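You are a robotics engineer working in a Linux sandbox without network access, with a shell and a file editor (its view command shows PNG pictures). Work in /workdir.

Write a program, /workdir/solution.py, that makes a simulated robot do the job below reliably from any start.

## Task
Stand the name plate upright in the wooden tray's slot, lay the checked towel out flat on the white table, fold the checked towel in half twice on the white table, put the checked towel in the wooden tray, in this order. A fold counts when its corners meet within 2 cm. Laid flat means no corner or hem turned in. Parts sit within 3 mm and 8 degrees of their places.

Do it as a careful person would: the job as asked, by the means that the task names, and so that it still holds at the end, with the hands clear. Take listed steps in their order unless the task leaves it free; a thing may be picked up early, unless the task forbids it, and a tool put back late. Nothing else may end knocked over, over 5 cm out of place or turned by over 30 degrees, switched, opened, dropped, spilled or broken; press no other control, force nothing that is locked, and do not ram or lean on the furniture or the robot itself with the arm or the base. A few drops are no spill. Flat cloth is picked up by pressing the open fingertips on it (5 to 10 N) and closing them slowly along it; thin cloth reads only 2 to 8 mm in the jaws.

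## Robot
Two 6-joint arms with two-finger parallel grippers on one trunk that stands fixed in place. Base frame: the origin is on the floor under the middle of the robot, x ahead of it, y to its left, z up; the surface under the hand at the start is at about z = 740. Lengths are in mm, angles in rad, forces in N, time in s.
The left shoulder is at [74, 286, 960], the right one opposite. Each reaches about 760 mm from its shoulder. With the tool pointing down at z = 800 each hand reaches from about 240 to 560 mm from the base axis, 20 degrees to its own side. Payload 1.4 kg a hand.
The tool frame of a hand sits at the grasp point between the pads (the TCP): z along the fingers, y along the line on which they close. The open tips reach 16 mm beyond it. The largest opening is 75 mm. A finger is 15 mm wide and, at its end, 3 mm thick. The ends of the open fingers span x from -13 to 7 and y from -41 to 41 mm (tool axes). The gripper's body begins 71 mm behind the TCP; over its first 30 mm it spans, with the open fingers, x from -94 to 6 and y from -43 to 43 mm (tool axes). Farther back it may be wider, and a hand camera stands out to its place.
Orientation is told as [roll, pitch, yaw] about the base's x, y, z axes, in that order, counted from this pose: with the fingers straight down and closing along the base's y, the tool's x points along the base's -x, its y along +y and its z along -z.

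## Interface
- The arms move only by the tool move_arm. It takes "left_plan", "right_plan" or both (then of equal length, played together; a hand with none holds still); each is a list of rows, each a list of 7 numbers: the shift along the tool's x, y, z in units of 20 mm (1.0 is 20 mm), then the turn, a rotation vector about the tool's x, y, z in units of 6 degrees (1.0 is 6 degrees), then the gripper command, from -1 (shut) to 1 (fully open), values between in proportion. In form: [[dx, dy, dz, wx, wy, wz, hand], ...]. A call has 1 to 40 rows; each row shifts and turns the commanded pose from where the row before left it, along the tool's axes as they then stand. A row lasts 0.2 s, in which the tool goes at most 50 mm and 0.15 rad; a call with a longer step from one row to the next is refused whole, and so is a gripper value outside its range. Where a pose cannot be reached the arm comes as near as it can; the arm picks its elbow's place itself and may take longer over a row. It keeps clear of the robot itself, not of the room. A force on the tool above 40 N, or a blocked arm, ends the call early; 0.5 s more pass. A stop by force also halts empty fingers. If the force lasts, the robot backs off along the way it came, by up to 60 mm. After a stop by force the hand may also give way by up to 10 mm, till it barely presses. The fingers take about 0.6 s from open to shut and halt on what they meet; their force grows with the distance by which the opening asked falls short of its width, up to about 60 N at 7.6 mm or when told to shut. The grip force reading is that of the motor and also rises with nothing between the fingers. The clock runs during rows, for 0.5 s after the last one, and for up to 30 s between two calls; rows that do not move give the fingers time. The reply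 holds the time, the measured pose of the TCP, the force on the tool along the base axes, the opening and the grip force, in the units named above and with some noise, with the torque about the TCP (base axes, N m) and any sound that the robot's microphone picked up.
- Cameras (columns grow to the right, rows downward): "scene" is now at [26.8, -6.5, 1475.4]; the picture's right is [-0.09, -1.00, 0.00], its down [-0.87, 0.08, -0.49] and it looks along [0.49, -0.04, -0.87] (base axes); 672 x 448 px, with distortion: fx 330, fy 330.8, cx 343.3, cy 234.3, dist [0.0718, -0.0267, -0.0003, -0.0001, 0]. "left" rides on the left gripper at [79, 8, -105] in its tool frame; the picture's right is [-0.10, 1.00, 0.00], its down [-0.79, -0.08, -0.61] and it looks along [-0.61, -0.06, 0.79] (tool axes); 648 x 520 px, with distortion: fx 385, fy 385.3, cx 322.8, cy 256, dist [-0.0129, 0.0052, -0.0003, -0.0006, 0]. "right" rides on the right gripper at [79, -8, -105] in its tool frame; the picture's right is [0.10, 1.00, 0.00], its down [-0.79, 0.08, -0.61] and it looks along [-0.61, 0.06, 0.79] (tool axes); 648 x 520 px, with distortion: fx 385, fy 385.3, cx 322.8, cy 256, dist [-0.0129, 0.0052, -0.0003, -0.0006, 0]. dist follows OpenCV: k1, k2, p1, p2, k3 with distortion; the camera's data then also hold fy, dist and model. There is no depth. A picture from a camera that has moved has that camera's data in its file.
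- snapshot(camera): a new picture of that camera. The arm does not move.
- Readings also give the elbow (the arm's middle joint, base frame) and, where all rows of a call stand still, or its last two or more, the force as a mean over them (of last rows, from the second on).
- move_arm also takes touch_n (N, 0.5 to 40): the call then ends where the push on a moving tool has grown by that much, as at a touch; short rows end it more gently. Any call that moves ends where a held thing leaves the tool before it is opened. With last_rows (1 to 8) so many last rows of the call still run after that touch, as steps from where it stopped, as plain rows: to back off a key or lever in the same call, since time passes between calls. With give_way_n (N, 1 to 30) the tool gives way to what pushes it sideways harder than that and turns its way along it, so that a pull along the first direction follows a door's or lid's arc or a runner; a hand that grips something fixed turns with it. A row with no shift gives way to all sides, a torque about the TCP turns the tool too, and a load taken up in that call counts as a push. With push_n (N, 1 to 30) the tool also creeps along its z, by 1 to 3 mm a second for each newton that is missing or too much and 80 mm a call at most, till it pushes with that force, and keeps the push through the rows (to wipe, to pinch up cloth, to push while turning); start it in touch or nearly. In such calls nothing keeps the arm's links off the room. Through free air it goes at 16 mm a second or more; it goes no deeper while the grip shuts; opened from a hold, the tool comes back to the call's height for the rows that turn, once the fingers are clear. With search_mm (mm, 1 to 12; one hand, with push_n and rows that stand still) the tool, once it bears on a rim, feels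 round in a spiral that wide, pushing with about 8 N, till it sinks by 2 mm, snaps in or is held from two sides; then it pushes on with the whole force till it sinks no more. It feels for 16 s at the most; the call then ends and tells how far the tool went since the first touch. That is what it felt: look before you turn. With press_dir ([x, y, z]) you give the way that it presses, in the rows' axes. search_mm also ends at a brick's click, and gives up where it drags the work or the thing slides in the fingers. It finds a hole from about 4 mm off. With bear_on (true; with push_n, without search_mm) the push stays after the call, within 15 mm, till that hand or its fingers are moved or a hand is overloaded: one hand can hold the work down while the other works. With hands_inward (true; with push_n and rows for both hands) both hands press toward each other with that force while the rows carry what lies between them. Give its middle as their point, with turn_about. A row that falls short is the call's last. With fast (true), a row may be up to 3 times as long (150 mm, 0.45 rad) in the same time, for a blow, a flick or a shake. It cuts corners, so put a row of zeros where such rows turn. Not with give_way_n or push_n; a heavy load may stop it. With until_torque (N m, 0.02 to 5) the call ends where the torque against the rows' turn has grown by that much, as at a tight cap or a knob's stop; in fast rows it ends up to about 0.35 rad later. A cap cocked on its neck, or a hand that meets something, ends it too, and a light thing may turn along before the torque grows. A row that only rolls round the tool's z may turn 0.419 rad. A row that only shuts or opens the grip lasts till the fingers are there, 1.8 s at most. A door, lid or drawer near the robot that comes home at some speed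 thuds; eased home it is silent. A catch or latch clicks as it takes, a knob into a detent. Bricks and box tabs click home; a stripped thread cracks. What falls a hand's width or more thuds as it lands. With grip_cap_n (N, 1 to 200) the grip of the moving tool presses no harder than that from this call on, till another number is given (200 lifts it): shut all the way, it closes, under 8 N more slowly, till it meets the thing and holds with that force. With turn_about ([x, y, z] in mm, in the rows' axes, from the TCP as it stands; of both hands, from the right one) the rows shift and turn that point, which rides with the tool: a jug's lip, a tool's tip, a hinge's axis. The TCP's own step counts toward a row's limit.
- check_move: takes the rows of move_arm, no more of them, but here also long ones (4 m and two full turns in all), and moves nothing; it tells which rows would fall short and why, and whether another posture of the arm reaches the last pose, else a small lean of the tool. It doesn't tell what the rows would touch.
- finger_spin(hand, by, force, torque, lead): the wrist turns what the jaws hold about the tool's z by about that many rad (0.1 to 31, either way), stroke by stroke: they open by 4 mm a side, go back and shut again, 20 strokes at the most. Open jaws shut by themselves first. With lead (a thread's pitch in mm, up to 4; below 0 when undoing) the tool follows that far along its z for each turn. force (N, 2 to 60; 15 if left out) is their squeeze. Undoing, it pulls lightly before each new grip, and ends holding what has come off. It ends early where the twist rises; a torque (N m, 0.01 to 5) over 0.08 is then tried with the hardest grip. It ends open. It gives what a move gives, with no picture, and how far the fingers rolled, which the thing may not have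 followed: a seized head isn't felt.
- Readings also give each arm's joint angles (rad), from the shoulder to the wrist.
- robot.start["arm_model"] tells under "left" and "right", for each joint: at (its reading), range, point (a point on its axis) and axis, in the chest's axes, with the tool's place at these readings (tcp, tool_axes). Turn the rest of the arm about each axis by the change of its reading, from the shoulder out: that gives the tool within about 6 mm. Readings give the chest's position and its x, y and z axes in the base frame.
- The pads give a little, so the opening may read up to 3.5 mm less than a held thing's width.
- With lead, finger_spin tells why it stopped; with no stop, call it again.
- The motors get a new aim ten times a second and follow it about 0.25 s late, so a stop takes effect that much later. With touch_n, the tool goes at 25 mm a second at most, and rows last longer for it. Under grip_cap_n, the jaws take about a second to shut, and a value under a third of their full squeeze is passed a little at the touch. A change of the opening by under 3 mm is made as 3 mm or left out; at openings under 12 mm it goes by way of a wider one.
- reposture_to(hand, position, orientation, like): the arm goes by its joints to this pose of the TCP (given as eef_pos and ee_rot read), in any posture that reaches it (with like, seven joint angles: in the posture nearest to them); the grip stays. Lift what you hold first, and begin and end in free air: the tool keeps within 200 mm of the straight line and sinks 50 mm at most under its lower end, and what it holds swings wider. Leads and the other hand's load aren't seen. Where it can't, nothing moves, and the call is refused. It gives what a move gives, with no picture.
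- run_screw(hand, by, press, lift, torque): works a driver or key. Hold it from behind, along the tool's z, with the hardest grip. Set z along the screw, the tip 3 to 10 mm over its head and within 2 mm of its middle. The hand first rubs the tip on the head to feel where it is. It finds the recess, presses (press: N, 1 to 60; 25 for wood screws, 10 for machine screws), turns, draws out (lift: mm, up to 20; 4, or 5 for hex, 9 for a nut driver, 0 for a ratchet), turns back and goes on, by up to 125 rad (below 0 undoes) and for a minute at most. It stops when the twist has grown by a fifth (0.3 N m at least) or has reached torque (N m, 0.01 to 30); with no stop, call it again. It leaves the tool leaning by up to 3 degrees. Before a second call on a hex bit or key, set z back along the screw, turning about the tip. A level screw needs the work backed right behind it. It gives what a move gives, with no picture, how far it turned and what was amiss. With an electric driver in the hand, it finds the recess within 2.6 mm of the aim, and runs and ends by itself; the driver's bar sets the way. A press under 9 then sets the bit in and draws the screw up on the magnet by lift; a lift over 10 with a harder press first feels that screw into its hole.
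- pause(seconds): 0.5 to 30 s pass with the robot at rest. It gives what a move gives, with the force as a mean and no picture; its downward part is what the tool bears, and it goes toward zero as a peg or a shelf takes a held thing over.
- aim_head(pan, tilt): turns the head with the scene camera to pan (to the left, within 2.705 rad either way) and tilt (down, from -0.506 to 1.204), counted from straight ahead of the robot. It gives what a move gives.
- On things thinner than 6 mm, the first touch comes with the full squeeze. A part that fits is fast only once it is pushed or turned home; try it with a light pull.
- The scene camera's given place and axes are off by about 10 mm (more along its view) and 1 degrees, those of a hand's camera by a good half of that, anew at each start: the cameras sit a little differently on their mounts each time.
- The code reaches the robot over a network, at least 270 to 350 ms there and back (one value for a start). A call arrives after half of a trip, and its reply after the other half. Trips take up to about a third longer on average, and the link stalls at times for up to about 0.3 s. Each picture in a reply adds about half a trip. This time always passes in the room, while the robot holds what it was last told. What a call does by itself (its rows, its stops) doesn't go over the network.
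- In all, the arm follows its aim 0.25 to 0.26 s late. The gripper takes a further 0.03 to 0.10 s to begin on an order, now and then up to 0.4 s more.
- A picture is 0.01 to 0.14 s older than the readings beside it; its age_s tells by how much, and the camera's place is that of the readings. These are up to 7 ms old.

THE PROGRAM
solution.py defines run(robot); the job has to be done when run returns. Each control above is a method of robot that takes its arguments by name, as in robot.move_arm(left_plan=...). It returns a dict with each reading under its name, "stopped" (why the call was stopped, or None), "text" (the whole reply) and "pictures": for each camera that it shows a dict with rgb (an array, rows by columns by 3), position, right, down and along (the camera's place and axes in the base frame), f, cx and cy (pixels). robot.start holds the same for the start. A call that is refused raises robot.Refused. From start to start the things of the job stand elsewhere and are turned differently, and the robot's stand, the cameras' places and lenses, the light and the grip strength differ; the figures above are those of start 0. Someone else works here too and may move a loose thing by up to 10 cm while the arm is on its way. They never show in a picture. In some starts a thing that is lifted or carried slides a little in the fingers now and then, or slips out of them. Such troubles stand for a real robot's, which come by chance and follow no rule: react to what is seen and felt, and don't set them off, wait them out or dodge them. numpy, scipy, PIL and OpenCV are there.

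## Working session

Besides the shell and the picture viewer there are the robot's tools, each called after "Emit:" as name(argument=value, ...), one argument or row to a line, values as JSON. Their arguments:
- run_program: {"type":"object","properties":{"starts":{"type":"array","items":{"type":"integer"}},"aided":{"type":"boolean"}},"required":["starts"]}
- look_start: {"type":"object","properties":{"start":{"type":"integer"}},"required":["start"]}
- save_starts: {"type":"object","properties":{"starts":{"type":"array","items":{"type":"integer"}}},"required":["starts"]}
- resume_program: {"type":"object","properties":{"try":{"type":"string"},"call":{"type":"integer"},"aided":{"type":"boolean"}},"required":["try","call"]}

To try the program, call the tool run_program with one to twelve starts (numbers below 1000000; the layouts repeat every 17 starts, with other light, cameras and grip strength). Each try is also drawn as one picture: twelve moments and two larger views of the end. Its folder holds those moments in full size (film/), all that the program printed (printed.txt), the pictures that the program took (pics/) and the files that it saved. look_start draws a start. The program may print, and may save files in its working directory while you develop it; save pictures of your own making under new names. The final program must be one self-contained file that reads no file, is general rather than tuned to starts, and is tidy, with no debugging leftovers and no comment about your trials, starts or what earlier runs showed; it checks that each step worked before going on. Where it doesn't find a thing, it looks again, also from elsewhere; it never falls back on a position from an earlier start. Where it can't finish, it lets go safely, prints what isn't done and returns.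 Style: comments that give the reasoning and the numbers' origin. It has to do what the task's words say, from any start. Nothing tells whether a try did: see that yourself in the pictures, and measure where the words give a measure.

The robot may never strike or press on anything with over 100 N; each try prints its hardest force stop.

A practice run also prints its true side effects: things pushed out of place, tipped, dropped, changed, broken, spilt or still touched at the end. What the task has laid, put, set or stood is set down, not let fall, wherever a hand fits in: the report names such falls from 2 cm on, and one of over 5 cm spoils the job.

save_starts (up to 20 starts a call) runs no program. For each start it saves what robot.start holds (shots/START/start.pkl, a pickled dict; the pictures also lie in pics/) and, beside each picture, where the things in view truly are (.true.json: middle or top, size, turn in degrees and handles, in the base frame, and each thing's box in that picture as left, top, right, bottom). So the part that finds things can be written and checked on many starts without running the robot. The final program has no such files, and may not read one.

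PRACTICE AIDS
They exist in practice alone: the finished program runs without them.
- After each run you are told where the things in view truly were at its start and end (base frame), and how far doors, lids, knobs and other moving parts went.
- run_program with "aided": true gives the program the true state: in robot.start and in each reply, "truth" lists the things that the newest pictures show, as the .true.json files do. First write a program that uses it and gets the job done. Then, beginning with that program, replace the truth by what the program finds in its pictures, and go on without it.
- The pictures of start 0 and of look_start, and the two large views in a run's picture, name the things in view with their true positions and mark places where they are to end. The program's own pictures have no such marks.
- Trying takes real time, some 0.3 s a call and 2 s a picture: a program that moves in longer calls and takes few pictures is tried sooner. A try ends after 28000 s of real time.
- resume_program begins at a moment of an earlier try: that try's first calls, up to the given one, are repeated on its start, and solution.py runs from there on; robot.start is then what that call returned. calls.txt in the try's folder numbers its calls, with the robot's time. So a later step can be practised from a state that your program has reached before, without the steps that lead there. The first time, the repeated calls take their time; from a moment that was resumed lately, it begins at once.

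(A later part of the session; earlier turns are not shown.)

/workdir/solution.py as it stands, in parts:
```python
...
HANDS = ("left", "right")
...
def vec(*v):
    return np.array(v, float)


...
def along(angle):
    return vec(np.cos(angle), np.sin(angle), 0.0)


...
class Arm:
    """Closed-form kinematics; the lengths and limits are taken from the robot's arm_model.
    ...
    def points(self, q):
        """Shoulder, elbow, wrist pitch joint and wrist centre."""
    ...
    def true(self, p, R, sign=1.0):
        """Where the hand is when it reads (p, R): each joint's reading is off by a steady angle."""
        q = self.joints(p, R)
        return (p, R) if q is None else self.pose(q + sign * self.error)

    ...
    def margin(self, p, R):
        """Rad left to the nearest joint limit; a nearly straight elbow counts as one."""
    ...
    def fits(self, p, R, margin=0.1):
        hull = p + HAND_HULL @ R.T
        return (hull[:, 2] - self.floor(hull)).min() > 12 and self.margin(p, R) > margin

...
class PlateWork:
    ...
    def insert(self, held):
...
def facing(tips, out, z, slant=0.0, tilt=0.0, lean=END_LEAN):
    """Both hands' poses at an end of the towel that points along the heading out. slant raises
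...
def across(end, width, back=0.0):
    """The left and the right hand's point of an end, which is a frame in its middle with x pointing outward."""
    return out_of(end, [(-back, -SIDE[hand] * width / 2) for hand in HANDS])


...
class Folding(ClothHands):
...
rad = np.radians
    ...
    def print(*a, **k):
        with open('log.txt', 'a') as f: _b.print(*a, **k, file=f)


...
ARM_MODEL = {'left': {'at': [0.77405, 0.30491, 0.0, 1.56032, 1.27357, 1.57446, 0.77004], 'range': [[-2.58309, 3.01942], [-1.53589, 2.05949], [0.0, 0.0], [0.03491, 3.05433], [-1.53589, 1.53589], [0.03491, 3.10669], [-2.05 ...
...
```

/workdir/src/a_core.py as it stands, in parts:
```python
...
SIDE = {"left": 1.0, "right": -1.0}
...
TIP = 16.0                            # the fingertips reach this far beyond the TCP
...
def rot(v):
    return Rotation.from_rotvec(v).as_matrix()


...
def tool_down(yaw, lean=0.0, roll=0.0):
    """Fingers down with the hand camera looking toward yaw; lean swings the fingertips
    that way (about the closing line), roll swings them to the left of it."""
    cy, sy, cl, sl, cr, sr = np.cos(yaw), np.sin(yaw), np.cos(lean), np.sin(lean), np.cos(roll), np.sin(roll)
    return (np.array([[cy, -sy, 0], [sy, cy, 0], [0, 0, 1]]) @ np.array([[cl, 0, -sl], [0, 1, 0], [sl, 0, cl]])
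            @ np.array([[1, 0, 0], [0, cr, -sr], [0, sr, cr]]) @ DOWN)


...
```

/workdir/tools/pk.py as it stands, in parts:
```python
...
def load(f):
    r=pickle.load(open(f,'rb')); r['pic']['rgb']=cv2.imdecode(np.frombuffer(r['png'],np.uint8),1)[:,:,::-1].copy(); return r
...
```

View /workdir/tmp/a.png

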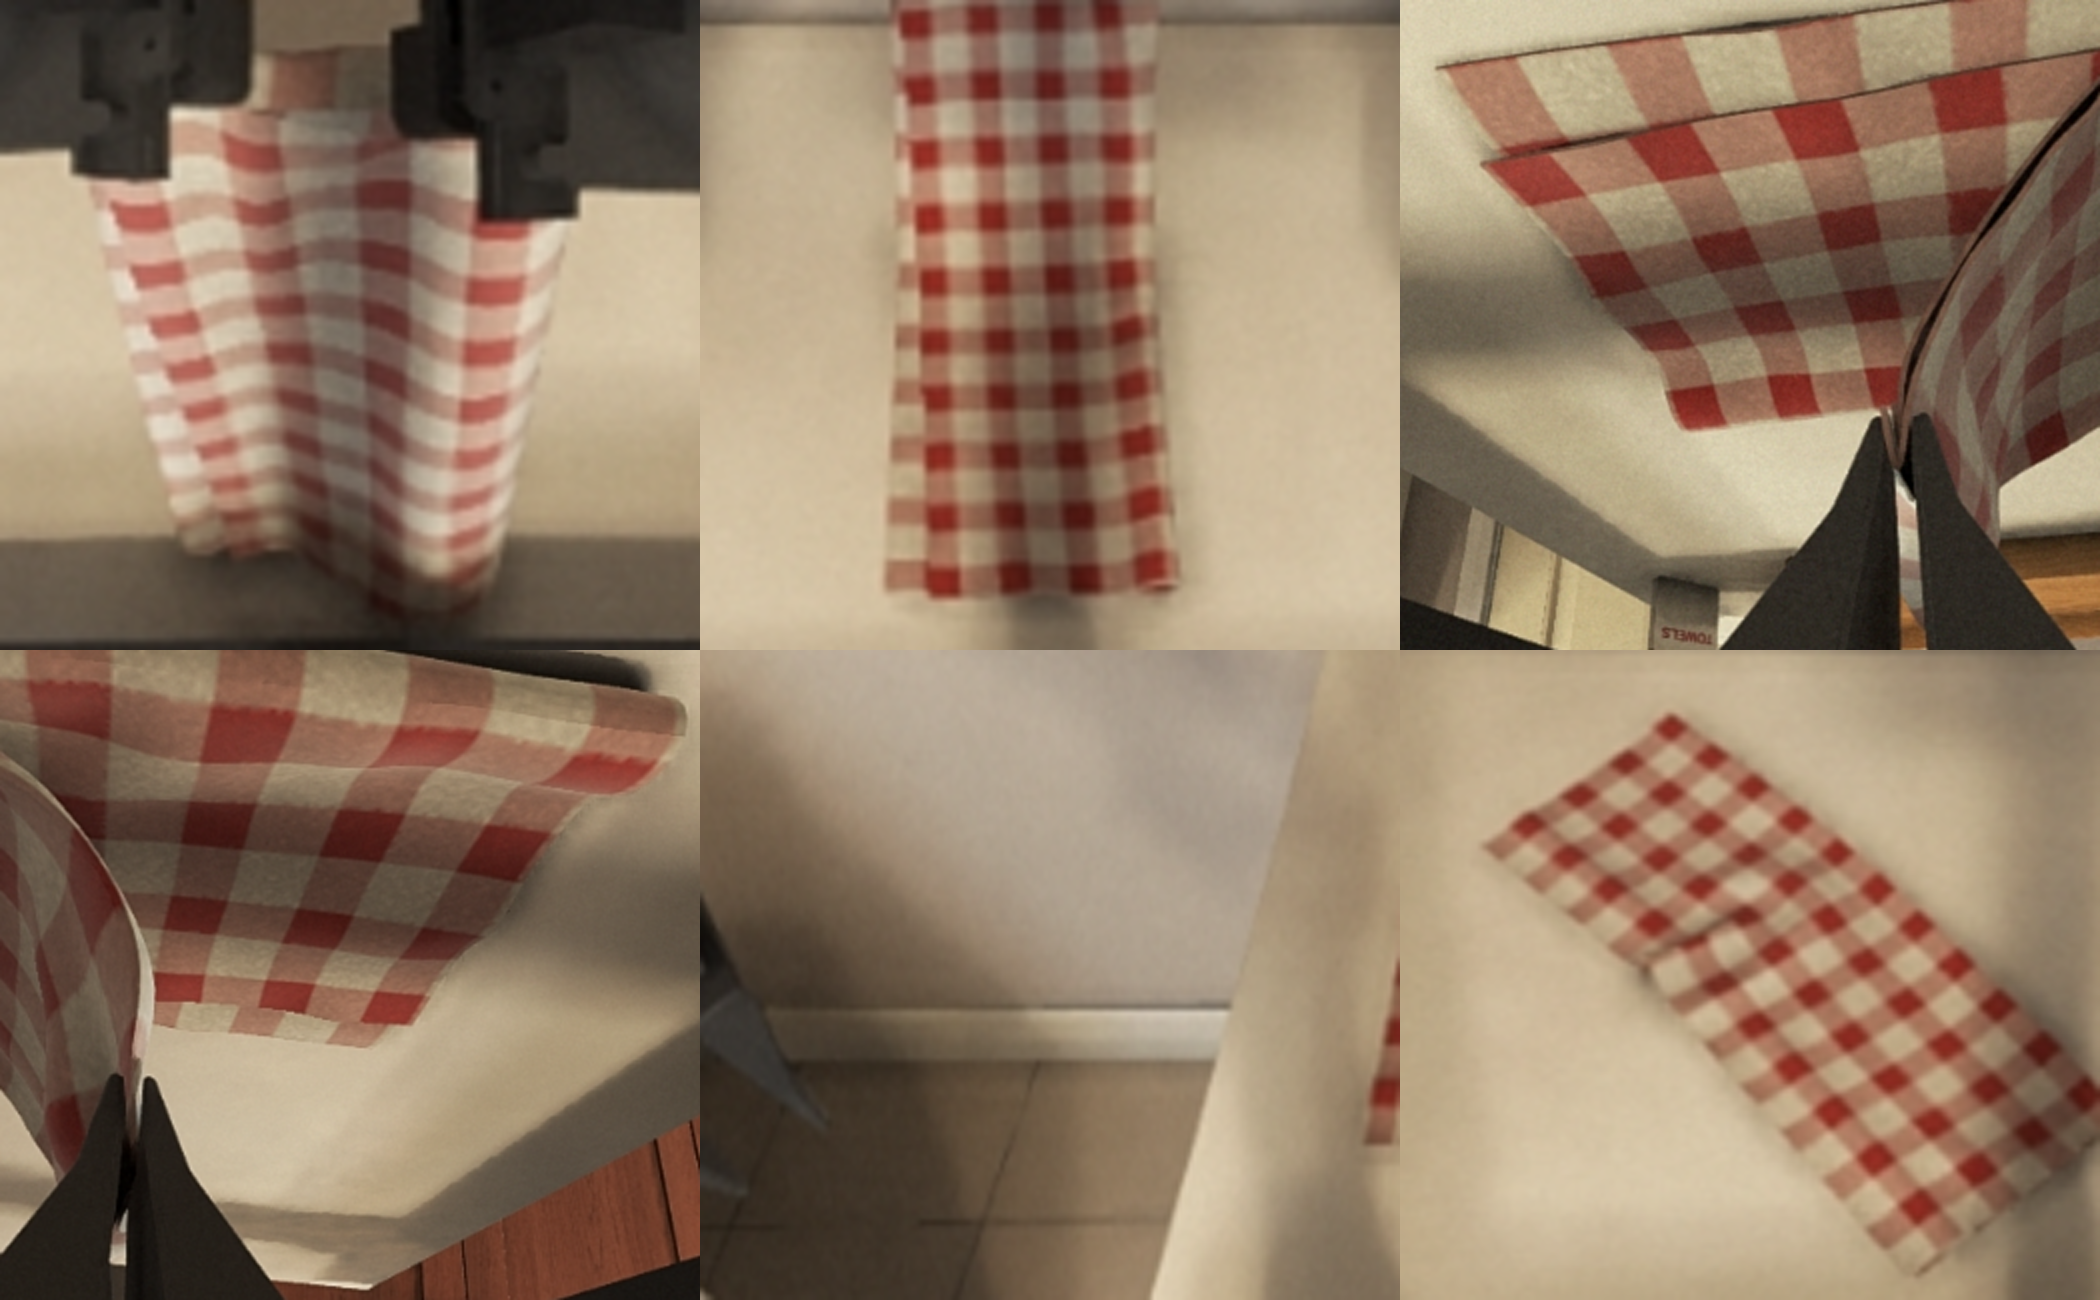

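```bash
cd /workdir && cat src/a_core.py | sed -n 1,330p
```

```text
from collections import namedtuple

import numpy as np
import cv2
from scipy import ndimage, optimize
from scipy.spatial.transform import Rotation

HANDS = ("left", "right")
SIDE = {"left": 1.0, "right": -1.0}
OTHER = {"left": "right", "right": "left"}
UP = np.array([0.0, 0.0, 1.0])
TABLE_Z = 740.0                       # given height of the work surface
TIP = 16.0                            # the fingertips reach this far beyond the TCP
OPEN_MM = 75.0
DOWN = np.diag([-1.0, 1.0, -1.0])     # tool axes at roll = pitch = yaw = 0
HAND_HULL = np.array([(x, y, z) for y in (-50, 50) for x, z in ((-94, -71), (6, -71), (50, -90), (100, -100))])  # body, camera


class Trouble(Exception):
    """A step cannot be done."""


# ---------------------------------------------------------------- geometry

def vec(*v):
    return np.array(v, float)


def norm(v):
    return float(np.linalg.norm(v))


def unit(v):
    return np.asarray(v, float) / max(norm(v), 1e-9)


def at_height(p, z):
    return vec(p[0], p[1], z)


def heading(v):
    return float(np.arctan2(v[1], v[0]))


def along(angle):
    return vec(np.cos(angle), np.sin(angle), 0.0)


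def wrap(angle, period=2 * np.pi):
    return (angle + period / 2) % period - period / 2


def rot(v):
    return Rotation.from_rotvec(v).as_matrix()


def rotvec(R):
    return Rotation.from_matrix(R).as_rotvec()


def tool_down(yaw, lean=0.0, roll=0.0):
    """Fingers down with the hand camera looking toward yaw; lean swings the fingertips
    that way (about the closing line), roll swings them to the left of it."""
    cy, sy, cl, sl, cr, sr = np.cos(yaw), np.sin(yaw), np.cos(lean), np.sin(lean), np.cos(roll), np.sin(roll)
    return (np.array([[cy, -sy, 0], [sy, cy, 0], [0, 0, 1]]) @ np.array([[cl, 0, -sl], [0, 1, 0], [sl, 0, cl]])
            @ np.array([[1, 0, 0], [0, cr, -sr], [0, sr, cr]]) @ DOWN)


# ---------------------------------------------------------------- arm kinematics

class Arm:
    """Closed-form kinematics; the lengths and limits are taken from the robot's arm_model.
    Joints here: azimuth, shoulder, elbow, wrist pitch, wrist side tilt, roll."""

    def __init__(self, model, chest):
        point, axis = np.array(model["point"]) + chest, np.array(model["axis"])
        at, limits = np.array(model["at"]), np.array(model["range"])
        self.base = at_height(point[0], point[1][2])
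        self.offset = norm(point[1] - self.base)
        self.upper, self.fore = norm(point[3] - point[1]), norm(point[4] - point[3])
        self.crank = at[1] + at[3] - np.arccos((point[4] - point[3])[2] / self.fore)
        wrist = point[6] + axis[6] * ((point[5] - point[6]) @ axis[6])
        self.link = norm(wrist - point[4])
        self.tcp = np.array(model["tool_axes"]) @ (np.array(model["tcp"]) + chest - wrist)
        self.limits = np.array([[-2.5, 2.5], limits[1], limits[3], limits[4],
                                limits[5] - np.pi / 2, limits[6]])
        self.error = np.zeros(6)
        self.floor = lambda points: TABLE_Z          # how high the things under these points are

    def points(self, q):
        """Shoulder, elbow, wrist pitch joint and wrist centre."""
        out = along(q[0])
        pts = [self.base + self.offset * out]
        for length, a in ((self.upper, q[1]), (self.fore, q[1] + q[2] - self.crank),
                          (self.link, q[1] + q[2] + q[3])):
            pts.append(pts[-1] + length * (out * np.sin(a) + UP * np.cos(a)))
        return pts

    def pose(self, q):
        R = self.axes(q[0], q[1] + q[2] + q[3], q[4], q[5])
        return self.points(q)[3] + R @ self.tcp, R

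    @staticmethod
    def axes(azimuth, pitch, side, roll):
        return rot(UP * azimuth) @ Rotation.from_euler("YXZ", [pitch, side, roll]).as_matrix()

    def angles(self, p, R):
        """The inverse of axes."""
        azimuth = heading(p - R @ self.tcp - self.base)
        c, s = np.cos(azimuth), np.sin(azimuth)
        M = np.array([[c, s, 0], [-s, c, 0], [0, 0, 1]]) @ R
        return vec(azimuth, np.arctan2(M[0, 2], M[2, 2]) % (2 * np.pi),
                   -np.arcsin(np.clip(M[1, 2], -1, 1)), np.arctan2(M[1, 0], M[1, 1]))

    def true(self, p, R, sign=1.0):
        """Where the hand is when it reads (p, R): each joint's reading is off by a steady angle."""
        q = self.joints(p, R)
        return (p, R) if q is None else self.pose(q + sign * self.error)

    def read(self, p, R):
        return self.true(p, R, -1.0)

    def joints(self, p, R):
        """The elbow-up solution, or None beyond the arm's length."""
        w = p - R @ self.tcp - self.base
        azimuth, pitch, side, roll = self.angles(p, R)
        r = np.hypot(w[0], w[1]) - self.offset - self.link * np.sin(pitch)
        z = w[2] - self.link * np.cos(pitch)
        bend = (r * r + z * z - self.upper ** 2 - self.fore ** 2) / (2 * self.upper * self.fore)
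        if abs(bend) >= 1:
            return None
        bend = np.arccos(bend)
        shoulder = np.arctan2(r, z) - np.arctan2(self.fore * np.sin(bend), self.upper + self.fore * np.cos(bend))
        elbow = bend + self.crank
        return vec(azimuth, shoulder, elbow, pitch - shoulder - elbow, side, roll)

    def margin(self, p, R):
        """Rad left to the nearest joint limit; a nearly straight elbow counts as one."""
        q = self.joints(p, R)
        if q is None:
            return -1.0
        q = q - self.error
        return float(min((q - self.limits[:, 0]).min(), (self.limits[:, 1] - q).min(),
                         q[2] - self.crank - 0.3))

    def fits(self, p, R, margin=0.1):
        hull = p + HAND_HULL @ R.T
        return (hull[:, 2] - self.floor(hull)).min() > 12 and self.margin(p, R) > margin

    def reach(self, tip, yaw, lean=0.0, on_table=False, slew=90):
        """The pose with the fingertips at tip that is nearest to the wished lean and yaw, slew degrees off at the
        most. On the table both tips must be level, and beyond 38 degrees of lean the camera would touch."""
        leans = np.arange(-22, 39, 4) if on_table else np.arange(-10, 91, 8)
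        rolls = [0] if on_table else np.arange(-60, 61, 10)
        grid = np.radians([(t, l, r) for t in np.arange(-slew, slew + 1, 5 if on_table else 10) for l in leans for r in rolls])
        grid = np.vstack([[0, lean, 0], grid])
        cost = (9 if on_table else 1) * grid[:, 0] ** 2 + (grid[:, 1] - lean) ** 2 + 1.5 * grid[:, 2] ** 2
        for turn, tilt, roll in grid[np.argsort(cost, kind="stable")]:
            R = tool_down(yaw + turn, tilt, roll)
            p = tip - TIP * R[:, 2]
            if self.fits(p, R) and (not on_table or self.margin(p + 60 * UP, R) > 0.05):
                return p, R
        return None

    def hold(self, tip, yaw, swing=0.0):
        """The same for a hand that carries cloth. It swings its fingers away from the robot, as wished or to
        gain reach, if possible about the base's y, which doesn't twist a hem held between both hands."""
        outward = heading(tip - self.base)
        grid = np.array([(tilt, share * outward, turn) for tilt in np.radians(np.arange(-35, 100, 5))
                         for share in (0, 0.35, 0.7, 1) for turn in np.radians(np.arange(-180, 180, 15))])
        cost = 0.3 * (grid[:, 0] - swing) ** 2 + 2 * (grid[:, 1] * np.sin(grid[:, 0])) ** 2 + grid[:, 2] ** 2
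        for tilt, way, turn in grid[np.argsort(cost, kind="stable")]:
            R = rot(tilt * along(way - np.pi / 2)) @ tool_down(yaw + turn)
            p = tip - TIP * R[:, 2]
            if self.fits(p, R, 0.12):
                return p, R
        return None


# ---------------------------------------------------------------- cameras

class View:
    """A picture with the pinhole model of its camera (R: right, down, along as columns)."""

    def __init__(self, picture, camera="scene"):
        self.camera, self.tool, self.opening = camera, None, OPEN_MM
        self.rgb = np.ascontiguousarray(picture["rgb"][:, :, :3]).astype(np.uint8)
        self.K = np.array([[picture["f"], 0, picture["cx"]],
                           [0, picture.get("fy", picture["f"]), picture["cy"]], [0, 0, 1.0]])
        self.dist = np.array(picture.get("dist", np.zeros(5)), float)
        axes = np.array([picture["right"], picture["down"], picture["along"]], float).T
        self.R = Rotation.from_matrix(axes).as_matrix()
        self.p = np.array(picture["position"], float)
        self.given = self.p, self.R

    def hues(self, blur=0.8):
        """log(R/G) and log(G/B): shadows hardly change these."""
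        f = cv2.GaussianBlur(self.rgb.astype(np.float32), (0, 0), blur) + 4
        return np.log(f[..., 0] / f[..., 1]), np.log(f[..., 1] / f[..., 2])

    def hidden(self):
        """The pixels that a hand camera's own fingers and gripper cover, with a margin."""
        mask = np.zeros(self.rgb.shape[:2], np.uint8)
        if self.tool is not None:
            p, R = self.tool
            for side in (-1, 1):
                finger = [(x, side * (self.opening / 2 + y), z) for x, y, z in
                          ((7, 0, 16), (7, 3, 16), (-13, 0, 16), (7, 27, -50), (-50, 0, -60), (7, 0, -75), (7, 20, -75))]
                cv2.fillConvexPoly(mask, cv2.convexHull(self.project(p + finger @ R.T).astype(np.int32)), 1)
            mask[int(self.project(p + R @ vec(6, 0, -64))[1]):] = 1
        return cv2.dilate(mask, np.ones((13, 13), np.uint8)) > 0

    def inside(self, pixels, margin=0):
        rows, columns = self.rgb.shape[:2]
        return ((pixels >= margin) & (pixels <= vec(columns - 1, rows - 1) - margin)).all(-1)

    def project(self, points):
        points = np.asarray(points, float)
        c = (points - self.p) @ self.R
        depth = np.maximum(c[..., 2], 1e-3)
        x, y = c[..., 0] / depth, c[..., 1] / depth
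        r2 = np.minimum(x * x + y * y, 2.2)       # the lens polynomial holds only within the picture
        k1, k2, p1, p2, k3 = self.dist[:5]
        gain = 1 + r2 * (k1 + r2 * (k2 + r2 * k3))
        u = x * gain + 2 * p1 * x * y + p2 * (r2 + 2 * x * x)
        v = y * gain + p1 * (r2 + 2 * y * y) + 2 * p2 * x * y
        return np.stack([self.K[0, 0] * u + self.K[0, 2], self.K[1, 1] * v + self.K[1, 2]], -1)

    def rays(self, pixels):
        pixels = np.asarray(pixels, float)
        flat = cv2.undistortPoints(pixels.reshape(-1, 1, 2), self.K, self.dist).reshape(-1, 2)
        d = np.c_[flat, np.ones(len(flat))] @ self.R.T
        return (d / np.linalg.norm(d, axis=1, keepdims=True)).reshape(pixels.shape[:-1] + (3,))

    def on_level(self, pixels, z):
        d = self.rays(pixels)
        return self.p + d * ((z - self.p[2]) / np.minimum(d[..., 2], -1e-3))[..., None]


# ---------------------------------------------------------------- motion

ROW_MM, ROW_RAD = 20.0, np.radians(6.0)      # the units of a move_arm row


class Body:
    """Moves the arms to poses in the base frame. Rows are relative, so the commanded pose
    (aim) is kept here; it differs from the measured one when a hand presses on something."""

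    def __init__(self, robot):
        self.robot, self.now = robot, robot.start
        chest = np.array(self.now["chest position"], float)
        self.arm = {h: Arm(robot.start["arm_model"][h], chest) for h in HANDS}
        self.grip = {h: 1.0 for h in HANDS}
        self.told = {h: self.reading(h) for h in HANDS}
        self.mount = {camera: np.zeros(6) for camera in ("scene",) + HANDS}    # shift and turn, camera axes
        self.seat = {}                                                         # hand cameras, tool axes
        for hand in HANDS:
            view, (p, R) = View(robot.start["pictures"][hand]), self.reading(hand)
            self.seat[hand] = R.T @ (view.p - p), R.T @ view.R

    def reading(self, hand):
        R = Rotation.from_euler("xyz", self.now[hand + "_ee_rot"]).as_matrix() @ DOWN
        return np.array(self.now[hand + "_eef_pos"], float), R

    def pose(self, hand):
        return self.arm[hand].true(*self.reading(hand))

    def aim(self, hand):
        return self.arm[hand].true(*self.told[hand])

    def tip(self, hand):
        p, R = self.pose(hand)
        return p + TIP * R[:, 2]

    def width(self, hand):
        return float(self.now[hand + "_grip_width"])

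    def look(self, camera):
        view = View(self.robot.snapshot(camera=camera)["pictures"][camera], camera)
        if camera in HANDS:
            view.opening = self.width(camera)
        return self.correct(view)

    def correct(self, view):
        """Puts the view's camera where it truly is; a hand's view also gets the tool's pose."""
        p, R = view.given
        if view.camera in HANDS:
            shift, turn = self.seat[view.camera]
            view.tool = self.arm[view.camera].true(p - R @ turn.T @ shift, R @ turn.T)
            p, R = view.tool[0] + view.tool[1] @ shift, view.tool[1] @ turn
        mount = self.mount[view.camera]
        view.p, view.R = p + R @ mount[:3], R @ rot(mount[3:])
        return view

    def play(self, paths, **options):
        """paths: for each hand a list of (position, axes, grip), one for each row."""
        count = max(len(path) for path in paths.values())
        paths = {h: [(*self.arm[h].read(p, R), grip) for p, R, grip in path] for h, path in paths.items()}
        plans, last = {h: [] for h in paths}, dict(self.told)
        for k in range(count):
            ends = {h: path[min(k, len(path) - 1)] for h, path in paths.items()}
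            parts = max(max(norm(p - last[h][0]) / 49, norm(rotvec(last[h][1].T @ R)) / 0.148)
                        for h, (p, R, _) in ends.items())       # a row goes 50 mm and 0.15 rad at the most
            parts /= 3 if options.get("fast") else 1
            for hand, (*end, grip) in ends.items():
                for p, R in self.route(hand, last[hand], end, int(parts) + 1, False):
                    p0, R0 = last[hand]
                    row = np.r_[R0.T @ (p - p0) / ROW_MM, rotvec(R0.T @ R) / ROW_RAD, np.clip(grip, -1, 1)]
                    plans[hand].append([float(x) for x in row])
                    last[hand] = p, R
        for first in range(0, max(map(len, plans.values())), 40):
            part = {hand + "_plan": rows[first:first + 40] for hand, rows in plans.items()}
            self.now = self.robot.move_arm(**part, **options)
            for hand in plans:
                self.grip[hand] = part[hand + "_plan"][-1][6]
            if self.now["stopped"]:
                break
        stopped = self.now["stopped"]
        for hand, path in paths.items():
            p, R = self.reading(hand)
            astray = norm(p - path[-1][0]) > 35 or norm(rotvec(R.T @ path[-1][1])) > 0.12
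            self.told[hand] = (p, R) if self.now["stopped"] or astray else path[-1][:2]
            stopped = stopped or (astray and "fell short")
        return stopped

    def settle(self, hands):
        """For hands in free air. A row that falls a little short ends its call unnoticed, and all later
        rows are off by as much; friction alone leaves 7 mm and 1.2 degrees. An absolute move sets that right."""
        for hand in hands:
            (p, R), (aim, axes) = self.reading(hand), self.told[hand]
```

```bash
cd /workdir && cat src/l_flat.py; cat exp_cloth.py; ls shots | head -30
```

```text
# ---------------------------------------------------------------- step 2: laying the towel flat

HEM_SPAN = WIDE_SPAN + 30        # with room to open the jaws


def corner_spot(frame, toward):
    """The grip at a corner, for the one of its two hems that runs more nearly toward that heading."""
    axis = int(np.sin(toward - frame[2] - np.pi / 4) > 0)
    return Spot(out_of(frame, np.roll(HEM_GRIP, axis)), frame[2] + np.pi / 2 * (1 - axis), frame[2] + np.pi / 4)


def clean_corners(sheets):
    return [corner.frame for sheet in sheets for corner in sheet.corners if corner.flaw < CLEAN]


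def hem_spots(sheet, k, insets):
    """The two grips on the hem that starts at corner k, and how far apart they are on the cloth.
    A flap that is turned in may reach 30 mm farther than it shows."""
    first, last = HEM_GRIP[0] + insets + 30 * (insets > 0)
    span = TOWEL[k % 2] - first - last
    frames = sheet.frames(out_of(CORNERS[k], vec((first, HEM_GRIP[1]), (first + span, HEM_GRIP[1])))) + (0, 0, CORNERS[k][2])
    return [Spot(frame[:2], frame[2] + np.pi / 2, frame[2] + turn) for frame, turn in zip(frames, (np.pi / 4, 3 * np.pi / 4))], span


class Flattening(ClothHands):
    """Looks, does what helps most, and looks again."""

    def run(self):
        self.before, self.stalls, fetched = np.inf, 0, False       # before: the faults before the last pass
        self.cornered = set()                                      # the hands whose last grip was on a true corner
        for _ in range(30):
            top = self.look()
            sheets = top.sheets()
            dev_state(self.body, sheets)
            try:
                if not top.cloth.any():
                    raise Lost
                if sheets and self.stalls < 2 and (result := self.improve(sheets, fetched)):
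                    if result == "flat":
                        return sheets[0]
                else:
                    self.before, self.stalls = np.inf, 0
                    self.open_up(top, sheets, fetched)
                fetched = False
            except OutOfReach as lost:
                blame(lost)
                self.put_down()
                self.stalls += fetched
                fetched = True
                self.fetch(self.look())
            except Lost as lost:
                blame(lost)
                self.put_down()
                self.stalls += 1
        raise Trouble("the towel does not lie flat")

    def improve(self, sheets, fetched):
        """One step with a towel that shows some of a hem: returns "flat", "tried", or None if there is too little."""
        sheet, near = sheets[0], self.room()[0]
        faults, before, self.before = sheet.faults().sum(), self.before, np.inf
        flawed = {k for k in range(4) if sheet.corners[k].flaw > CLEAN}
        if faults <= 6:
            for k in sorted(flawed | {sheet.white_corner(), (sheet.white_corner() + 2) % 4}):
                state = self.brush(sheet, k)
                if state != "open":
                    self.turn_over(sheet, k - k % 2) if state == "tucked" else self.hem_pass(sheet, k - k % 2, vec(0, 0))
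                    return "tried"
            if faults <= 1 + len(flawed) and sheet.slack() < 12:
                if min(corner.frame[0] for corner in sheet.corners) < near:
                    raise OutOfReach
                return "flat"
        options = []
        for part in sheets[:2]:
            for k in (0, 2):
                insets = part.insets(k)
                spots, span = hem_spots(part, k, insets)
                run = spots[1].point - spots[0].point
                if min(span, norm(run)) >= HEM_SPAN and abs(run[0]) < 1.4 * abs(run[1]):
                    reached = self.within_reach(by_hand(spots))
                    if reached or not fetched:
                        options.append((span + 50 * reached - 0.1 * spots[0].point[0], part, k, insets))
        if not options:
            return None
        _, part, k, insets = max(options, key=lambda option: option[0])
        print("  hem", k, insets)
        stalled = faults > 0.75 * before
        if stalled and part is sheet and not insets.any():
            self.turn_over(sheet, 2 - k)
        else:
            self.stalls = self.stalls + 1 if stalled else self.stalls * (before == np.inf)
            self.hem_pass(part, k, insets)
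            self.before = faults
        return "tried"

    def fetch(self, top):
        """Drags the towel within better reach, or back from over the table's edge. Fingertips that only press leave no crease."""
        if not top.cloth.any():
            return
        points, (near, _, y) = top.inner(1), self.room()
        middle, front = points.mean(0), points[:, 0].min()
        shift = vec(near + 35 - front if front < near + 8 else max(415 - middle[0], max(near - 30, 245) - front), y - middle[1])
        shift[1] *= min(1, 40 / abs(shift[1] + 1e-9)) if top.share() < 0.45 and abs(shift[1]) < 330 else 1
        print("  fetch", shift)
        point = points[np.linalg.norm(points - middle - 50 * unit(shift), axis=1).argmin()]
        hand = self.nearer_hand(point + shift / 2)
        try:
            poses = [self.pinch_pose(hand, Spot(place, self.azimuth(hand, point) + np.pi / 2, self.azimuth(hand, point)), 60)
                     for place in (point, point + shift)]
        except OutOfReach:
            return
        self.hover({hand: poses[0]}, 60, opening(60))
        self.body.move({hand: [self.pressed(hand, *pose, 6) for pose in poses] + [(poses[1][0] + 60 * UP, poses[1][1])]}, step=12)

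    def inspect(self, hand, top, point, inward):
        """Looks closely at an end of the towel. Returns the frame of an open corner there, the close view, and the
        shift from the scene view to it; frame and shift are None where they don't show."""
        close = self.peer({hand: Spot(point, self.azimuth(hand, point) + np.pi / 2, inward)}, 70)[hand]
        frames = [frame for frame in clean_corners(close.sheets()) if norm(out_of(frame, (28, 28)) - point) < 60]
        shift, likeness = top.offset(close, point, vec(0, 0), 70, 18)
        return min(frames, key=lambda frame: norm(frame[:2] - point), default=None), close, shift if likeness > 0.6 else None

    def take_end(self, hand, top, ends):
        """Pinches the first of these ends that proves to be an open corner, or else the first within reach."""
        plain = None
        for end in ends:
            point = top.within(end, 40)
            inward = heading(point - end)
            try:
                frame, close, shift = self.inspect(hand, top, point, inward)
            except OutOfReach:
                continue
            if frame is not None:       # the hem whose grip turns the wrist least
                ahead = self.azimuth(hand, point) - SIDE[hand] * 0.3
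                print("  corner")
                self.cornered.add(hand)
                return self.pinch({hand: corner_spot(frame, ahead if np.cos(ahead - frame[2] - np.pi / 4) > 0 else ahead + np.pi)})
            if plain is None and shift is not None:
                plain = Spot(point + shift, inward + wrap(close.grain(point + shift) - inward, np.pi / 2), inward)
        if plain is None:
            raise OutOfReach
        if not self.within_reach({hand: plain}):
            plain = plain._replace(closing=plain.closing + np.pi / 2)
        self.cornered.discard(hand)
        self.pinch({hand: plain})

    def open_up(self, top, sheets, fetched):
        """From a heap to a roughly spread towel. It hangs from one corner and is laid down toward that
        hand's side; the other hand takes the end that trails, which is a corner or near one."""
        hand, other = OTHER[self.station.near], self.station.near
        middle, side = top.inner(1).mean(0), SIDE[hand]
        if middle[0] > 475 and not fetched:
            raise OutOfReach
        corners = sorted((frame[:2] for frame in clean_corners(sheets)), key=lambda tip: -side * tip[1])
        self.take_end(hand, top, (corners + top.ends(lambda points: np.linalg.norm(points - middle, axis=1), 3))[:4])
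        x = max(self.room()[0] + 130, 400)
        way = glide(vec(x, -side * 40), vec(x, side * 460), TABLE_Z + 515, LOW_Z)[:5]
        self.carry({hand: [(at_height(self.body.tip(hand), 900), self.inward(hand))] +
                    [(tip, -side * np.pi / 2) for tip in [way[0] + 15 * UP] + way[1:]]})
        for last in (False, True):
            top = self.look()
            dev_state(self.body, top.sheets())
            try:
                if not top.cloth.any():
                    raise Lost
                self.take_end(other, top, top.ends(lambda points: -side * points[:, 1], 1))
                break
            except Lost:
                if last:
                    raise
                self.hover({other: self.body.pose(other)}, 50, 1.0)
        self.spread()
        for _ in range(3):
            if not self.swap():
                break
            self.spread()
        self.let_go(list(self.holds))

    def spread(self):
        """Stretches what the two hands hold and lays it down so that the free side, which comes out best, is the near one."""
        near, _, y = self.room(norm(TOWEL) / 2 + 15)
        span, end = self.stretch(vec(430, y, 1060), 500, both(-90)), max(near + 330, 565)
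        self.carry_pair(glide(vec(end - 335, y), vec(end, y), 1050, TABLE_Z + 35), span, both(-90))

    def swap(self):
        """The spread towel shows further corners. One hand takes such a corner instead of what it holds, if that
        brings the two nearer to holding the ends of a long hem. Returns whether one did."""
        top, options = self.look(), []
        sheets = top.sheets()
        dev_state(self.body, sheets)
        for frame in clean_corners(sheets):
            for hand in HANDS:
                kept = self.body.tip(OTHER[hand])
                off, run = sorted(into(frame, kept))
                on_hem = -70 < off < 110
                # Seen from a corner, the next one is 290 mm off along a short hem and 400 along a long one.
                long = run > (340 if OTHER[hand] in self.cornered else 260)
                spot = corner_spot(frame, heading(kept[:2] - frame[:2]))
                if ((long if on_hem else hand not in self.cornered and run > 220) and SIDE[hand] * (frame[1] - kept[1]) > 60
                        and self.within_reach({hand: spot})):
                    options.append(((hand not in self.cornered, on_hem * run), hand, frame))
        if not options:
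            return False
        _, hand, seen = max(options, key=lambda option: option[0])
        print("  swap", hand, _, self.cornered)
        self.let_go([hand])
        frame, _, shift = self.inspect(hand, top, out_of(seen, (28, 28)), seen[2] + np.pi / 4)
        if frame is None and shift is None:
            return False
        frame = seen + np.r_[shift, 0] if frame is None else frame
        self.pinch({hand: corner_spot(frame, heading(self.body.tip(OTHER[hand])[:2] - frame[:2]))})
        self.cornered.add(hand)
        return True

    def hem_pass(self, sheet, k, insets):
        """Lifts the towel by a long hem, so that whatever is turned in can fall open, and lays it down with the
        same face up: going away from the robot (way = 1) if that is the far hem."""
        spots, span = hem_spots(sheet, k, insets)
        hands = by_hand(spots)
        self.take(hands, sheet.top)
        near, far, y = self.room()
        way = 1 if hands["left"] is spots[1] else -1
        inward, y = both(-90 - 45 * way), y + way * (insets[0] - insets[1]) / 2
        high = TABLE_Z + 17 + min(np.hypot(TOWEL[1] - HEM_GRIP[1], insets.max()), 380)
        span = self.stretch(vec(450, y, high + 15), span + 12, inward)
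        end = max(near + 275, 525) if way > 0 else max(near + 80, 325)
        start = end - 330 if way > 0 else min(far - 60, 700)
        self.carry_pair(glide(vec(start, y), vec(end, y), high, STRIP_Z), span, inward)
        self.set_down(vec(way, 0, 0))

    def set_down(self, out):
        """Lets go of a hem. The strip beyond the fingers hangs along them, so they swing
        outward first: it then lands pointing outward instead of being tucked under."""
        body, goals = self.body, {}
        for hand in self.holds:
            p, R = body.aim(hand)
            tips = p + TIP * R[:, 2], at_height(p + TIP * R[:, 2] + 13 * out, LOW_Z)
            for tilt in np.radians((35, 25, 15)):
                axes = rot(tilt * np.cross(out, UP)) @ tool_down(yaw_of(R))
                poses = [(tip - TIP * axes[:, 2], axes) for tip in tips]
                if hand not in goals and all(body.arm[hand].fits(*pose) for pose in poses):
                    goals[hand] = poses
        if goals:
            body.move(goals, step=20, by_joints=True)
        self.release(dict.fromkeys(HANDS, 32 * out))

    def brush(self, sheet, k):
        """Looks closely at corner k. A small flap is too light to fall open, so the shut fingers stroke it
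        outward and press it down. Returns "open", "brushed" or, if that didn't help, "tucked" (under)."""
        frame, body = sheet.corners[k].frame, self.body
        inward = frame[2] + np.pi / 4
        spot = Spot(out_of(frame, (16, 16)), inward, inward)
        hand = self.nearer_hand(spot.point - sheet.place(TOWEL / 2))
        shifts, views = self.match({hand: spot}, sheet.top)
        before = sheet.tip_ink(k, views[hand], shifts[hand])
        if before > 0.45:
            return "open"
        p, R = self.pinch_pose(hand, shifted(spot, shifts[hand] - 10 * along(inward)[:2]), 60)
        inside = p + 65 * along(inward)
        body.move({hand: (inside + 45 * UP, R)}, grip=-1.0, rest=1)
        body.move({hand: [(inside + 5 * UP, R), (p + 5 * UP, R), (p - 10 * UP, R), (p + 30 * UP, R)]}, step=9)
        close = self.peer({hand: shifted(spot, shifts[hand])}, 30)[hand]
        after = sheet.tip_ink(k, close, sheet.top.offset(close, spot.point, shifts[hand], 70, 14)[0])
        return "tucked" if after < min(before + 0.15, 0.35) else "brushed"

    def turn_over(self, sheet, hem):
        """What is tucked under stays so however the towel is laid down. A fold off the middle brings the
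        underside of that hem into the open, 100 mm wide; a pass from there leaves the towel turned over."""
        near = self.room()[0]
        way = 1 if sheet.place(vec(TOWEL[0] / 2, hem * TOWEL[1] / 2))[0] > sheet.place(TOWEL / 2)[0] else -1
        print("  turn over", hem, way)
        self.take(line_spots(sheet, TOWEL[1] / 2 + 50 * (1 - hem), HEM_GRIP[0]), sheet.top)
        self.lay_doubled(TOWEL[1] / 2 + 50, TOWEL[0] - 16, way, max(near + 225, 510) if way > 0 else max(near + 50, 310))
        top = self.look()
        reds = top.reds()
        sheets = top.sheets(reds[way * reds[:, 0] < (way * reds[:, 0]).min() + 70]) if len(reds) else []
        dev_state(self.body, sheets)
        if not sheets:
            raise Lost
        sheet = sheets[0]
        hem = min((0, 2), key=lambda k: np.abs(sheet.on_cloth[:, 1] - k * TOWEL[1] / 2).mean())
        insets = sheet.insets(hem)
        for k in range(2):
            if insets[k] <= 3 * CHECK and (sheet.corners[hem + k].flaw > CLEAN or hem + k == sheet.white_corner()):
                self.brush(sheet, hem + k)
                insets[k] = 0
        if hem_spots(sheet, hem, insets)[1] >= HEM_SPAN:
            self.hem_pass(sheet, hem, insets)
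def run(robot):
    r=Spy(robot,False); s=Station(r); s.survey(); s.feel_table(); save_cal(s); f=Folding(s)
    try: f.run(); say('done',s.body.now['time'])
    except Exception as e: blame(e); say('not done', repr(e)); f.put_down()
LIMIT=520
0
1
10
11
12
13
14
15
16
2
3
4
5
6
7
8
9
```

```bash
cd /workdir && cat > tmp/reach.py <<'E'
import sys,glob,json; sys.path.insert(0,'/workdir')
from solution import *
lay=[]
for i in range(17):
    t=json.load(open(glob.glob(f'shots/{i}/pics/*scene*.true.json')[0]))
    t=t if isinstance(t,list) else t.get('things',t)
    tr=[x for x in t if x['name']=='wooden tray'][0]
    c=tr.get('centre') or tr.get('middle') or tr.get('center')
    lay.append((i,round(c[0]-285),round(c[1]+112)))
print(lay)
arm={h:Arm(ARM_MODEL[h],vec(0,0,960)) for h in HANDS}
def floor(points):
    stand=(points[...,0]<170)&(np.abs(points[...,1])<420)
    return np.where(stand,895,740)
for a in arm.values(): a.floor=floor
def ok(x,y,hd):
    end=vec(x,y,rad(hd)); out=along(end[2])
    sets=[facing(across(end,195,15),end[2],800,lean=rad(17)), facing(across(end,124,14),end[2],745), facing(across(end,124,39),end[2],733),facing(across(end,124,59),end[2],815)]
    return min(arm[h].margin(*p[h]) if arm[h].fits(*p[h],-9) else -2 for p in sets for h in HANDS)
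for hd in (-110,-115,-120,-125,-130,-135,-145):
    print('heading',hd)
    for x in (270,300,330,360,390,420):
        print('  ',x,' '.join('%5.2f'%ok(x,y,hd) for y in range(-150,201,50)))
E
python tmp/reach.py; cat log.txt; rm -f log.txt
```

```text
[(0, 176, -308), (1, 276, -308), (2, 176, -308), (3, 126, -308), (4, 176, -158), (5, 176, -308), (6, 176, -258), (7, 276, -158), (8, 226, -358), (9, 226, -258), (10, 126, -158), (11, 126, -158), (12, 176, -258), (13, 176, -158), (14, 276, -208), (15, 176, -208), (16, 176, -308)]
heading -110
   270 -2.00 -2.00 -2.00 -2.00 -2.00 -2.00 -2.00 -2.00
   300 -2.00 -2.00 -2.00 -2.00 -2.00 -2.00 -2.00 -2.00
   330 -2.00 -2.00 -2.00 -2.00 -2.00 -2.00 -2.00 -2.00
   360 -2.00 -2.00 -2.00 -2.00 -2.00 -2.00 -2.00 -2.00
   390 -2.00 -2.00 -2.00 -2.00 -2.00 -2.00 -2.00 -2.00
   420 -1.00 -1.00 -1.00 -1.00 -1.00 -1.00 -1.00 -1.00
heading -115
   270 -2.00 -2.00 -2.00 -2.00 -2.00 -2.00 -2.00 -2.00
   300 -2.00 -2.00 -2.00 -2.00 -2.00 -2.00 -2.00 -2.00
   330 -2.00 -2.00 -2.00 -2.00 -2.00 -2.00 -2.00 -2.00
   360 -2.00 -2.00 -2.00 -2.00 -2.00 -2.00 -2.00 -2.00
   390 -2.00 -2.00 -2.00 -2.00 -2.00 -2.00 -2.00 -2.00
   420 -1.00 -1.00 -1.00 -1.00 -1.00 -1.00 -1.00 -1.00
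heading -120
   270 -2.00 -2.00 -2.00 -2.00 -2.00 -2.00 -2.00 -2.00
   300 -2.00 -2.00 -2.00 -2.00 -2.00 -2.00 -2.00 -2.00
   330 -2.00 -2.00 -2.00 -2.00 -2.00 -2.00 -2.00 -2.00
   360 -2.00 -2.00 -2.00 -2.00 -2.00 -2.00 -2.00 -2.00
   390 -0.39 -0.29 -1.00 -1.00 -1.00 -1.00 -1.00 -1.00
   420 -1.00 -1.00 -1.00 -1.00 -1.00 -1.00 -1.00 -1.00
heading -125
   270 -2.00 -2.00 -2.00 -2.00 -2.00 -2.00 -2.00 -2.00
   300 -2.00 -2.00 -2.00 -2.00 -2.00 -2.00 -2.00 -2.00
   330 -2.00 -2.00 -2.00 -2.00 -2.00 -2.00 -2.00 -2.00
   360 -2.00 -2.00 -2.00 -2.00 -2.00 -2.00 -2.00 -2.00
   390 -0.33 -0.22 -1.00 -1.00 -1.00 -1.00 -1.00 -1.00
   420 -1.00 -1.00 -1.00 -1.00 -1.00 -1.00 -1.00 -1.00
heading -130
   270 -2.00 -2.00 -2.00 -2.00 -2.00 -2.00 -2.00 -2.00
   300 -2.00 -2.00 -2.00 -2.00 -2.00 -2.00 -2.00 -2.00
   330 -2.00 -2.00 -2.00 -2.00 -2.00 -2.00 -2.00 -2.00
   360 -2.00 -2.00 -2.00 -2.00 -2.00 -2.00 -2.00 -2.00
   390 -0.25 -0.14 -0.17 -1.00 -1.00 -1.00 -1.00 -1.00
   420 -0.27 -1.00 -1.00 -1.00 -1.00 -1.00 -1.00 -1.00
heading -135
   270 -2.00 -2.00 -2.00 -2.00 -2.00 -2.00 -2.00 -2.00
   300 -2.00 -2.00 -2.00 -2.00 -2.00 -2.00 -2.00 -2.00
   330 -2.00 -2.00 -2.00 -2.00 -2.00 -2.00 -2.00 -2.00
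   360 -0.17 -0.04  0.08  0.12 -1.00 -1.00 -1.00 -1.00
   390 -0.18 -0.06  0.00 -1.00 -1.00 -1.00 -1.00 -1.00
   420 -0.19 -1.00 -1.00 -1.00 -1.00 -1.00 -1.00 -1.00
heading -145
   270 -2.00 -2.00 -2.00 -2.00 -2.00 -2.00 -2.00 -2.00
   300 -2.00 -2.00 -2.00 -2.00 -2.00 -2.00 -2.00 -2.00
   330  0.00  0.15  0.29  0.42  0.42  0.20 -1.00 -1.00
   360 -0.01  0.13  0.26  0.34  0.24 -1.00 -1.00 -1.00
   390 -0.03  0.10  0.22  0.16 -1.00 -1.00 -1.00 -1.00
   420 -0.04  0.07 -0.05 -1.00 -1.00 -1.00 -1.00 -1.00cat: log.txt: No such file or directory
```

```bash
cd /workdir && cat > tmp/reach2.py <<'E'
import sys,glob,json; sys.path.insert(0,'/workdir')
from solution import *
arm={h:Arm(ARM_MODEL[h],vec(0,0,960)) for h in HANDS}
def floor(points):
    stand=(points[...,0]<170)&(np.abs(points[...,1])<420)
    return np.where(stand,895,740)
for a in arm.values(): a.floor=floor
for yc in (0,50,100,150):
  print('yc',yc)
  for x in (360,390,420,450,480):
    s=''
    for t in (0,20,30,35,40,45,50):
        m=[]
        for h in HANDS:
            R=rot(rad(-t)*along(-np.pi/2))@tool_down(-SIDE[h]*np.pi/2)
            p=vec(x,yc+SIDE[h]*190,755)-TIP*R[:,2]
            m.append(arm[h].margin(p,R))
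        s+=' %d:%5.2f'%(t,min(m))
    print('  ',x,s)
E
python tmp/reach2.py; sed -n 330,420p src/a_core.py
```

```text
yc 0
   360  0: 0.96 20: 0.50 30: 0.25 35: 0.12 40:-0.01 45:-0.16 50:-0.33
   390  0: 0.91 20: 0.41 30: 0.13 35:-0.01 40:-0.19 45:-0.45 50:-1.00
   420  0: 0.85 20: 0.30 30:-0.02 35:-0.24 40:-1.00 45:-1.00 50:-1.00
   450  0: 0.77 20: 0.17 30:-1.00 35:-1.00 40:-1.00 45:-1.00 50:-1.00
   480  0: 0.69 20:-0.07 30:-1.00 35:-1.00 40:-1.00 45:-1.00 50:-1.00
yc 50
   360  0: 0.82 20: 0.45 30: 0.19 35: 0.06 40:-0.09 45:-0.27 50:-1.00
   390  0: 0.79 20: 0.35 30: 0.06 35:-0.11 40:-1.00 45:-1.00 50:-1.00
   420  0: 0.77 20: 0.23 30:-0.15 35:-1.00 40:-1.00 45:-1.00 50:-1.00
   450  0: 0.71 20: 0.06 30:-1.00 35:-1.00 40:-1.00 45:-1.00 50:-1.00
   480  0: 0.62 20:-1.00 30:-1.00 35:-1.00 40:-1.00 45:-1.00 50:-1.00
yc 100
   360  0: 0.67 20: 0.38 30: 0.10 35:-0.06 40:-0.27 45:-1.00 50:-1.00
   390  0: 0.65 20: 0.26 30:-0.08 35:-1.00 40:-1.00 45:-1.00 50:-1.00
   420  0: 0.64 20: 0.11 30:-1.00 35:-1.00 40:-1.00 45:-1.00 50:-1.00
   450  0: 0.62 20:-1.00 30:-1.00 35:-1.00 40:-1.00 45:-1.00 50:-1.00
   480  0: 0.52 20:-1.00 30:-1.00 35:-1.00 40:-1.00 45:-1.00 50:-1.00
yc 150
   360  0: 0.50 20: 0.27 30:-0.06 35:-1.00 40:-1.00 45:-1.00 50:-1.00
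   390  0: 0.50 20: 0.12 30:-1.00 35:-1.00 40:-1.00 45:-1.00 50:-1.00
   420  0: 0.50 20:-1.00 30:-1.00 35:-1.00 40:-1.00 45:-1.00 50:-1.00
   450  0: 0.48 20:-1.00 30:-1.00 35:-1.00 40:-1.00 45:-1.00 50:-1.00
   480  0: 0.19 20:-1.00 30:-1.00 35:-1.00 40:-1.00 45:-1.00 50:-1.00
            (p, R), (aim, axes) = self.reading(hand), self.told[hand]
            if norm(p - aim) > 9 or norm(rotvec(R.T @ axes)) > 0.025:
                print("  settle", hand[0], "%.0f %.1f" % (norm(p - aim), np.degrees(norm(rotvec(R.T @ axes)))))
                try:
                    self.now = self.robot.reposture_to(
                        hand=hand, position=aim.tolist(), like=list(self.now[hand + "_joint angles"]),
                        orientation=Rotation.from_matrix(axes @ DOWN).as_euler("xyz").tolist())
                except self.robot.Refused:
                    self.told[hand] = p, R

    def route(self, hand, start, goal, count, by_joints):
        """count poses from start to goal, on a straight line or evenly in the joints."""
        arm = self.arm[hand]
        steps = np.arange(1, count + 1) / count
        if by_joints:
            q0, q1 = arm.joints(*start), arm.joints(*goal)
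            if q0 is not None and q1 is not None:
                return [arm.pose(q0 + s * (q1 - q0)) for s in steps]
        turn = rotvec(start[1].T @ goal[1])
        return [(start[0] + s * (goal[0] - start[0]), start[1] @ rot(s * turn)) for s in steps]

    def move(self, goals, step=40.0, by_joints=False, grip=None, rest=0, **options):
        """goals: for each hand a pose or a list of poses, passed together, at step mm a row."""
        goals = {h: g if isinstance(g, list) else [g] for h, g in goals.items()}
        last = {h: self.aim(h) for h in goals}
        paths = {h: [] for h in goals}
        for k in range(max(len(g) for g in goals.values())):
            ends = {h: g[min(k, len(g) - 1)] for h, g in goals.items()}
            count = 1
            while True:
                legs = {h: self.route(h, last[h], ends[h], count, by_joints) for h in goals}
                over = max(max(norm(b[0] - a[0]) / step, norm(rotvec(a[1].T @ b[1])) / 0.14)
                           for h, leg in legs.items() for a, b in zip([last[h]] + leg, leg))
                if over <= 1.0:
                    break
                count = max(count + 1, int(count * over))
            for h, leg in legs.items():
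                paths[h] += [(p, R, self.grip[h] if grip is None else grip) for p, R in leg]
            last = ends
        return self.play({h: path + path[-1:] * rest for h, path in paths.items()}, **options)

    def approach(self, hand, goal, back, distances):
        """Nears goal by way of these distances along back. Friction leaves the hand a few mm off its aim,
        by a lag that changes little while no joint turns back; each step makes up for most of the lag read."""
        self.move({hand: (goal[0] + distances[0] * back, goal[1])}, step=6, rest=1)
        for before, distance in zip(distances, distances[1:]):
            (p, R), (aim, axes) = self.pose(hand), self.aim(hand)
            lag = goal[0] + before * back - p
            self.move({hand: (aim + 0.75 * lag + (distance - before) * back, goal[1] @ R.T @ axes)}, step=6, rest=1)

    def jaws(self, hands, grip, rows=4, rest=2, **options):
        """Brings the fingers to grip over that many rows while the arms stand still."""
        paths = {}
        for hand in hands:
            values = list(np.linspace(self.grip[hand], grip, rows + 1)[1:]) + [grip] * rest
            paths[hand] = [(*self.aim(hand), g) for g in values]
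        return self.play(paths, **options)


def opening(mm):
    """The gripper command for that opening."""
    return 2.0 * mm / OPEN_MM - 1.0
```

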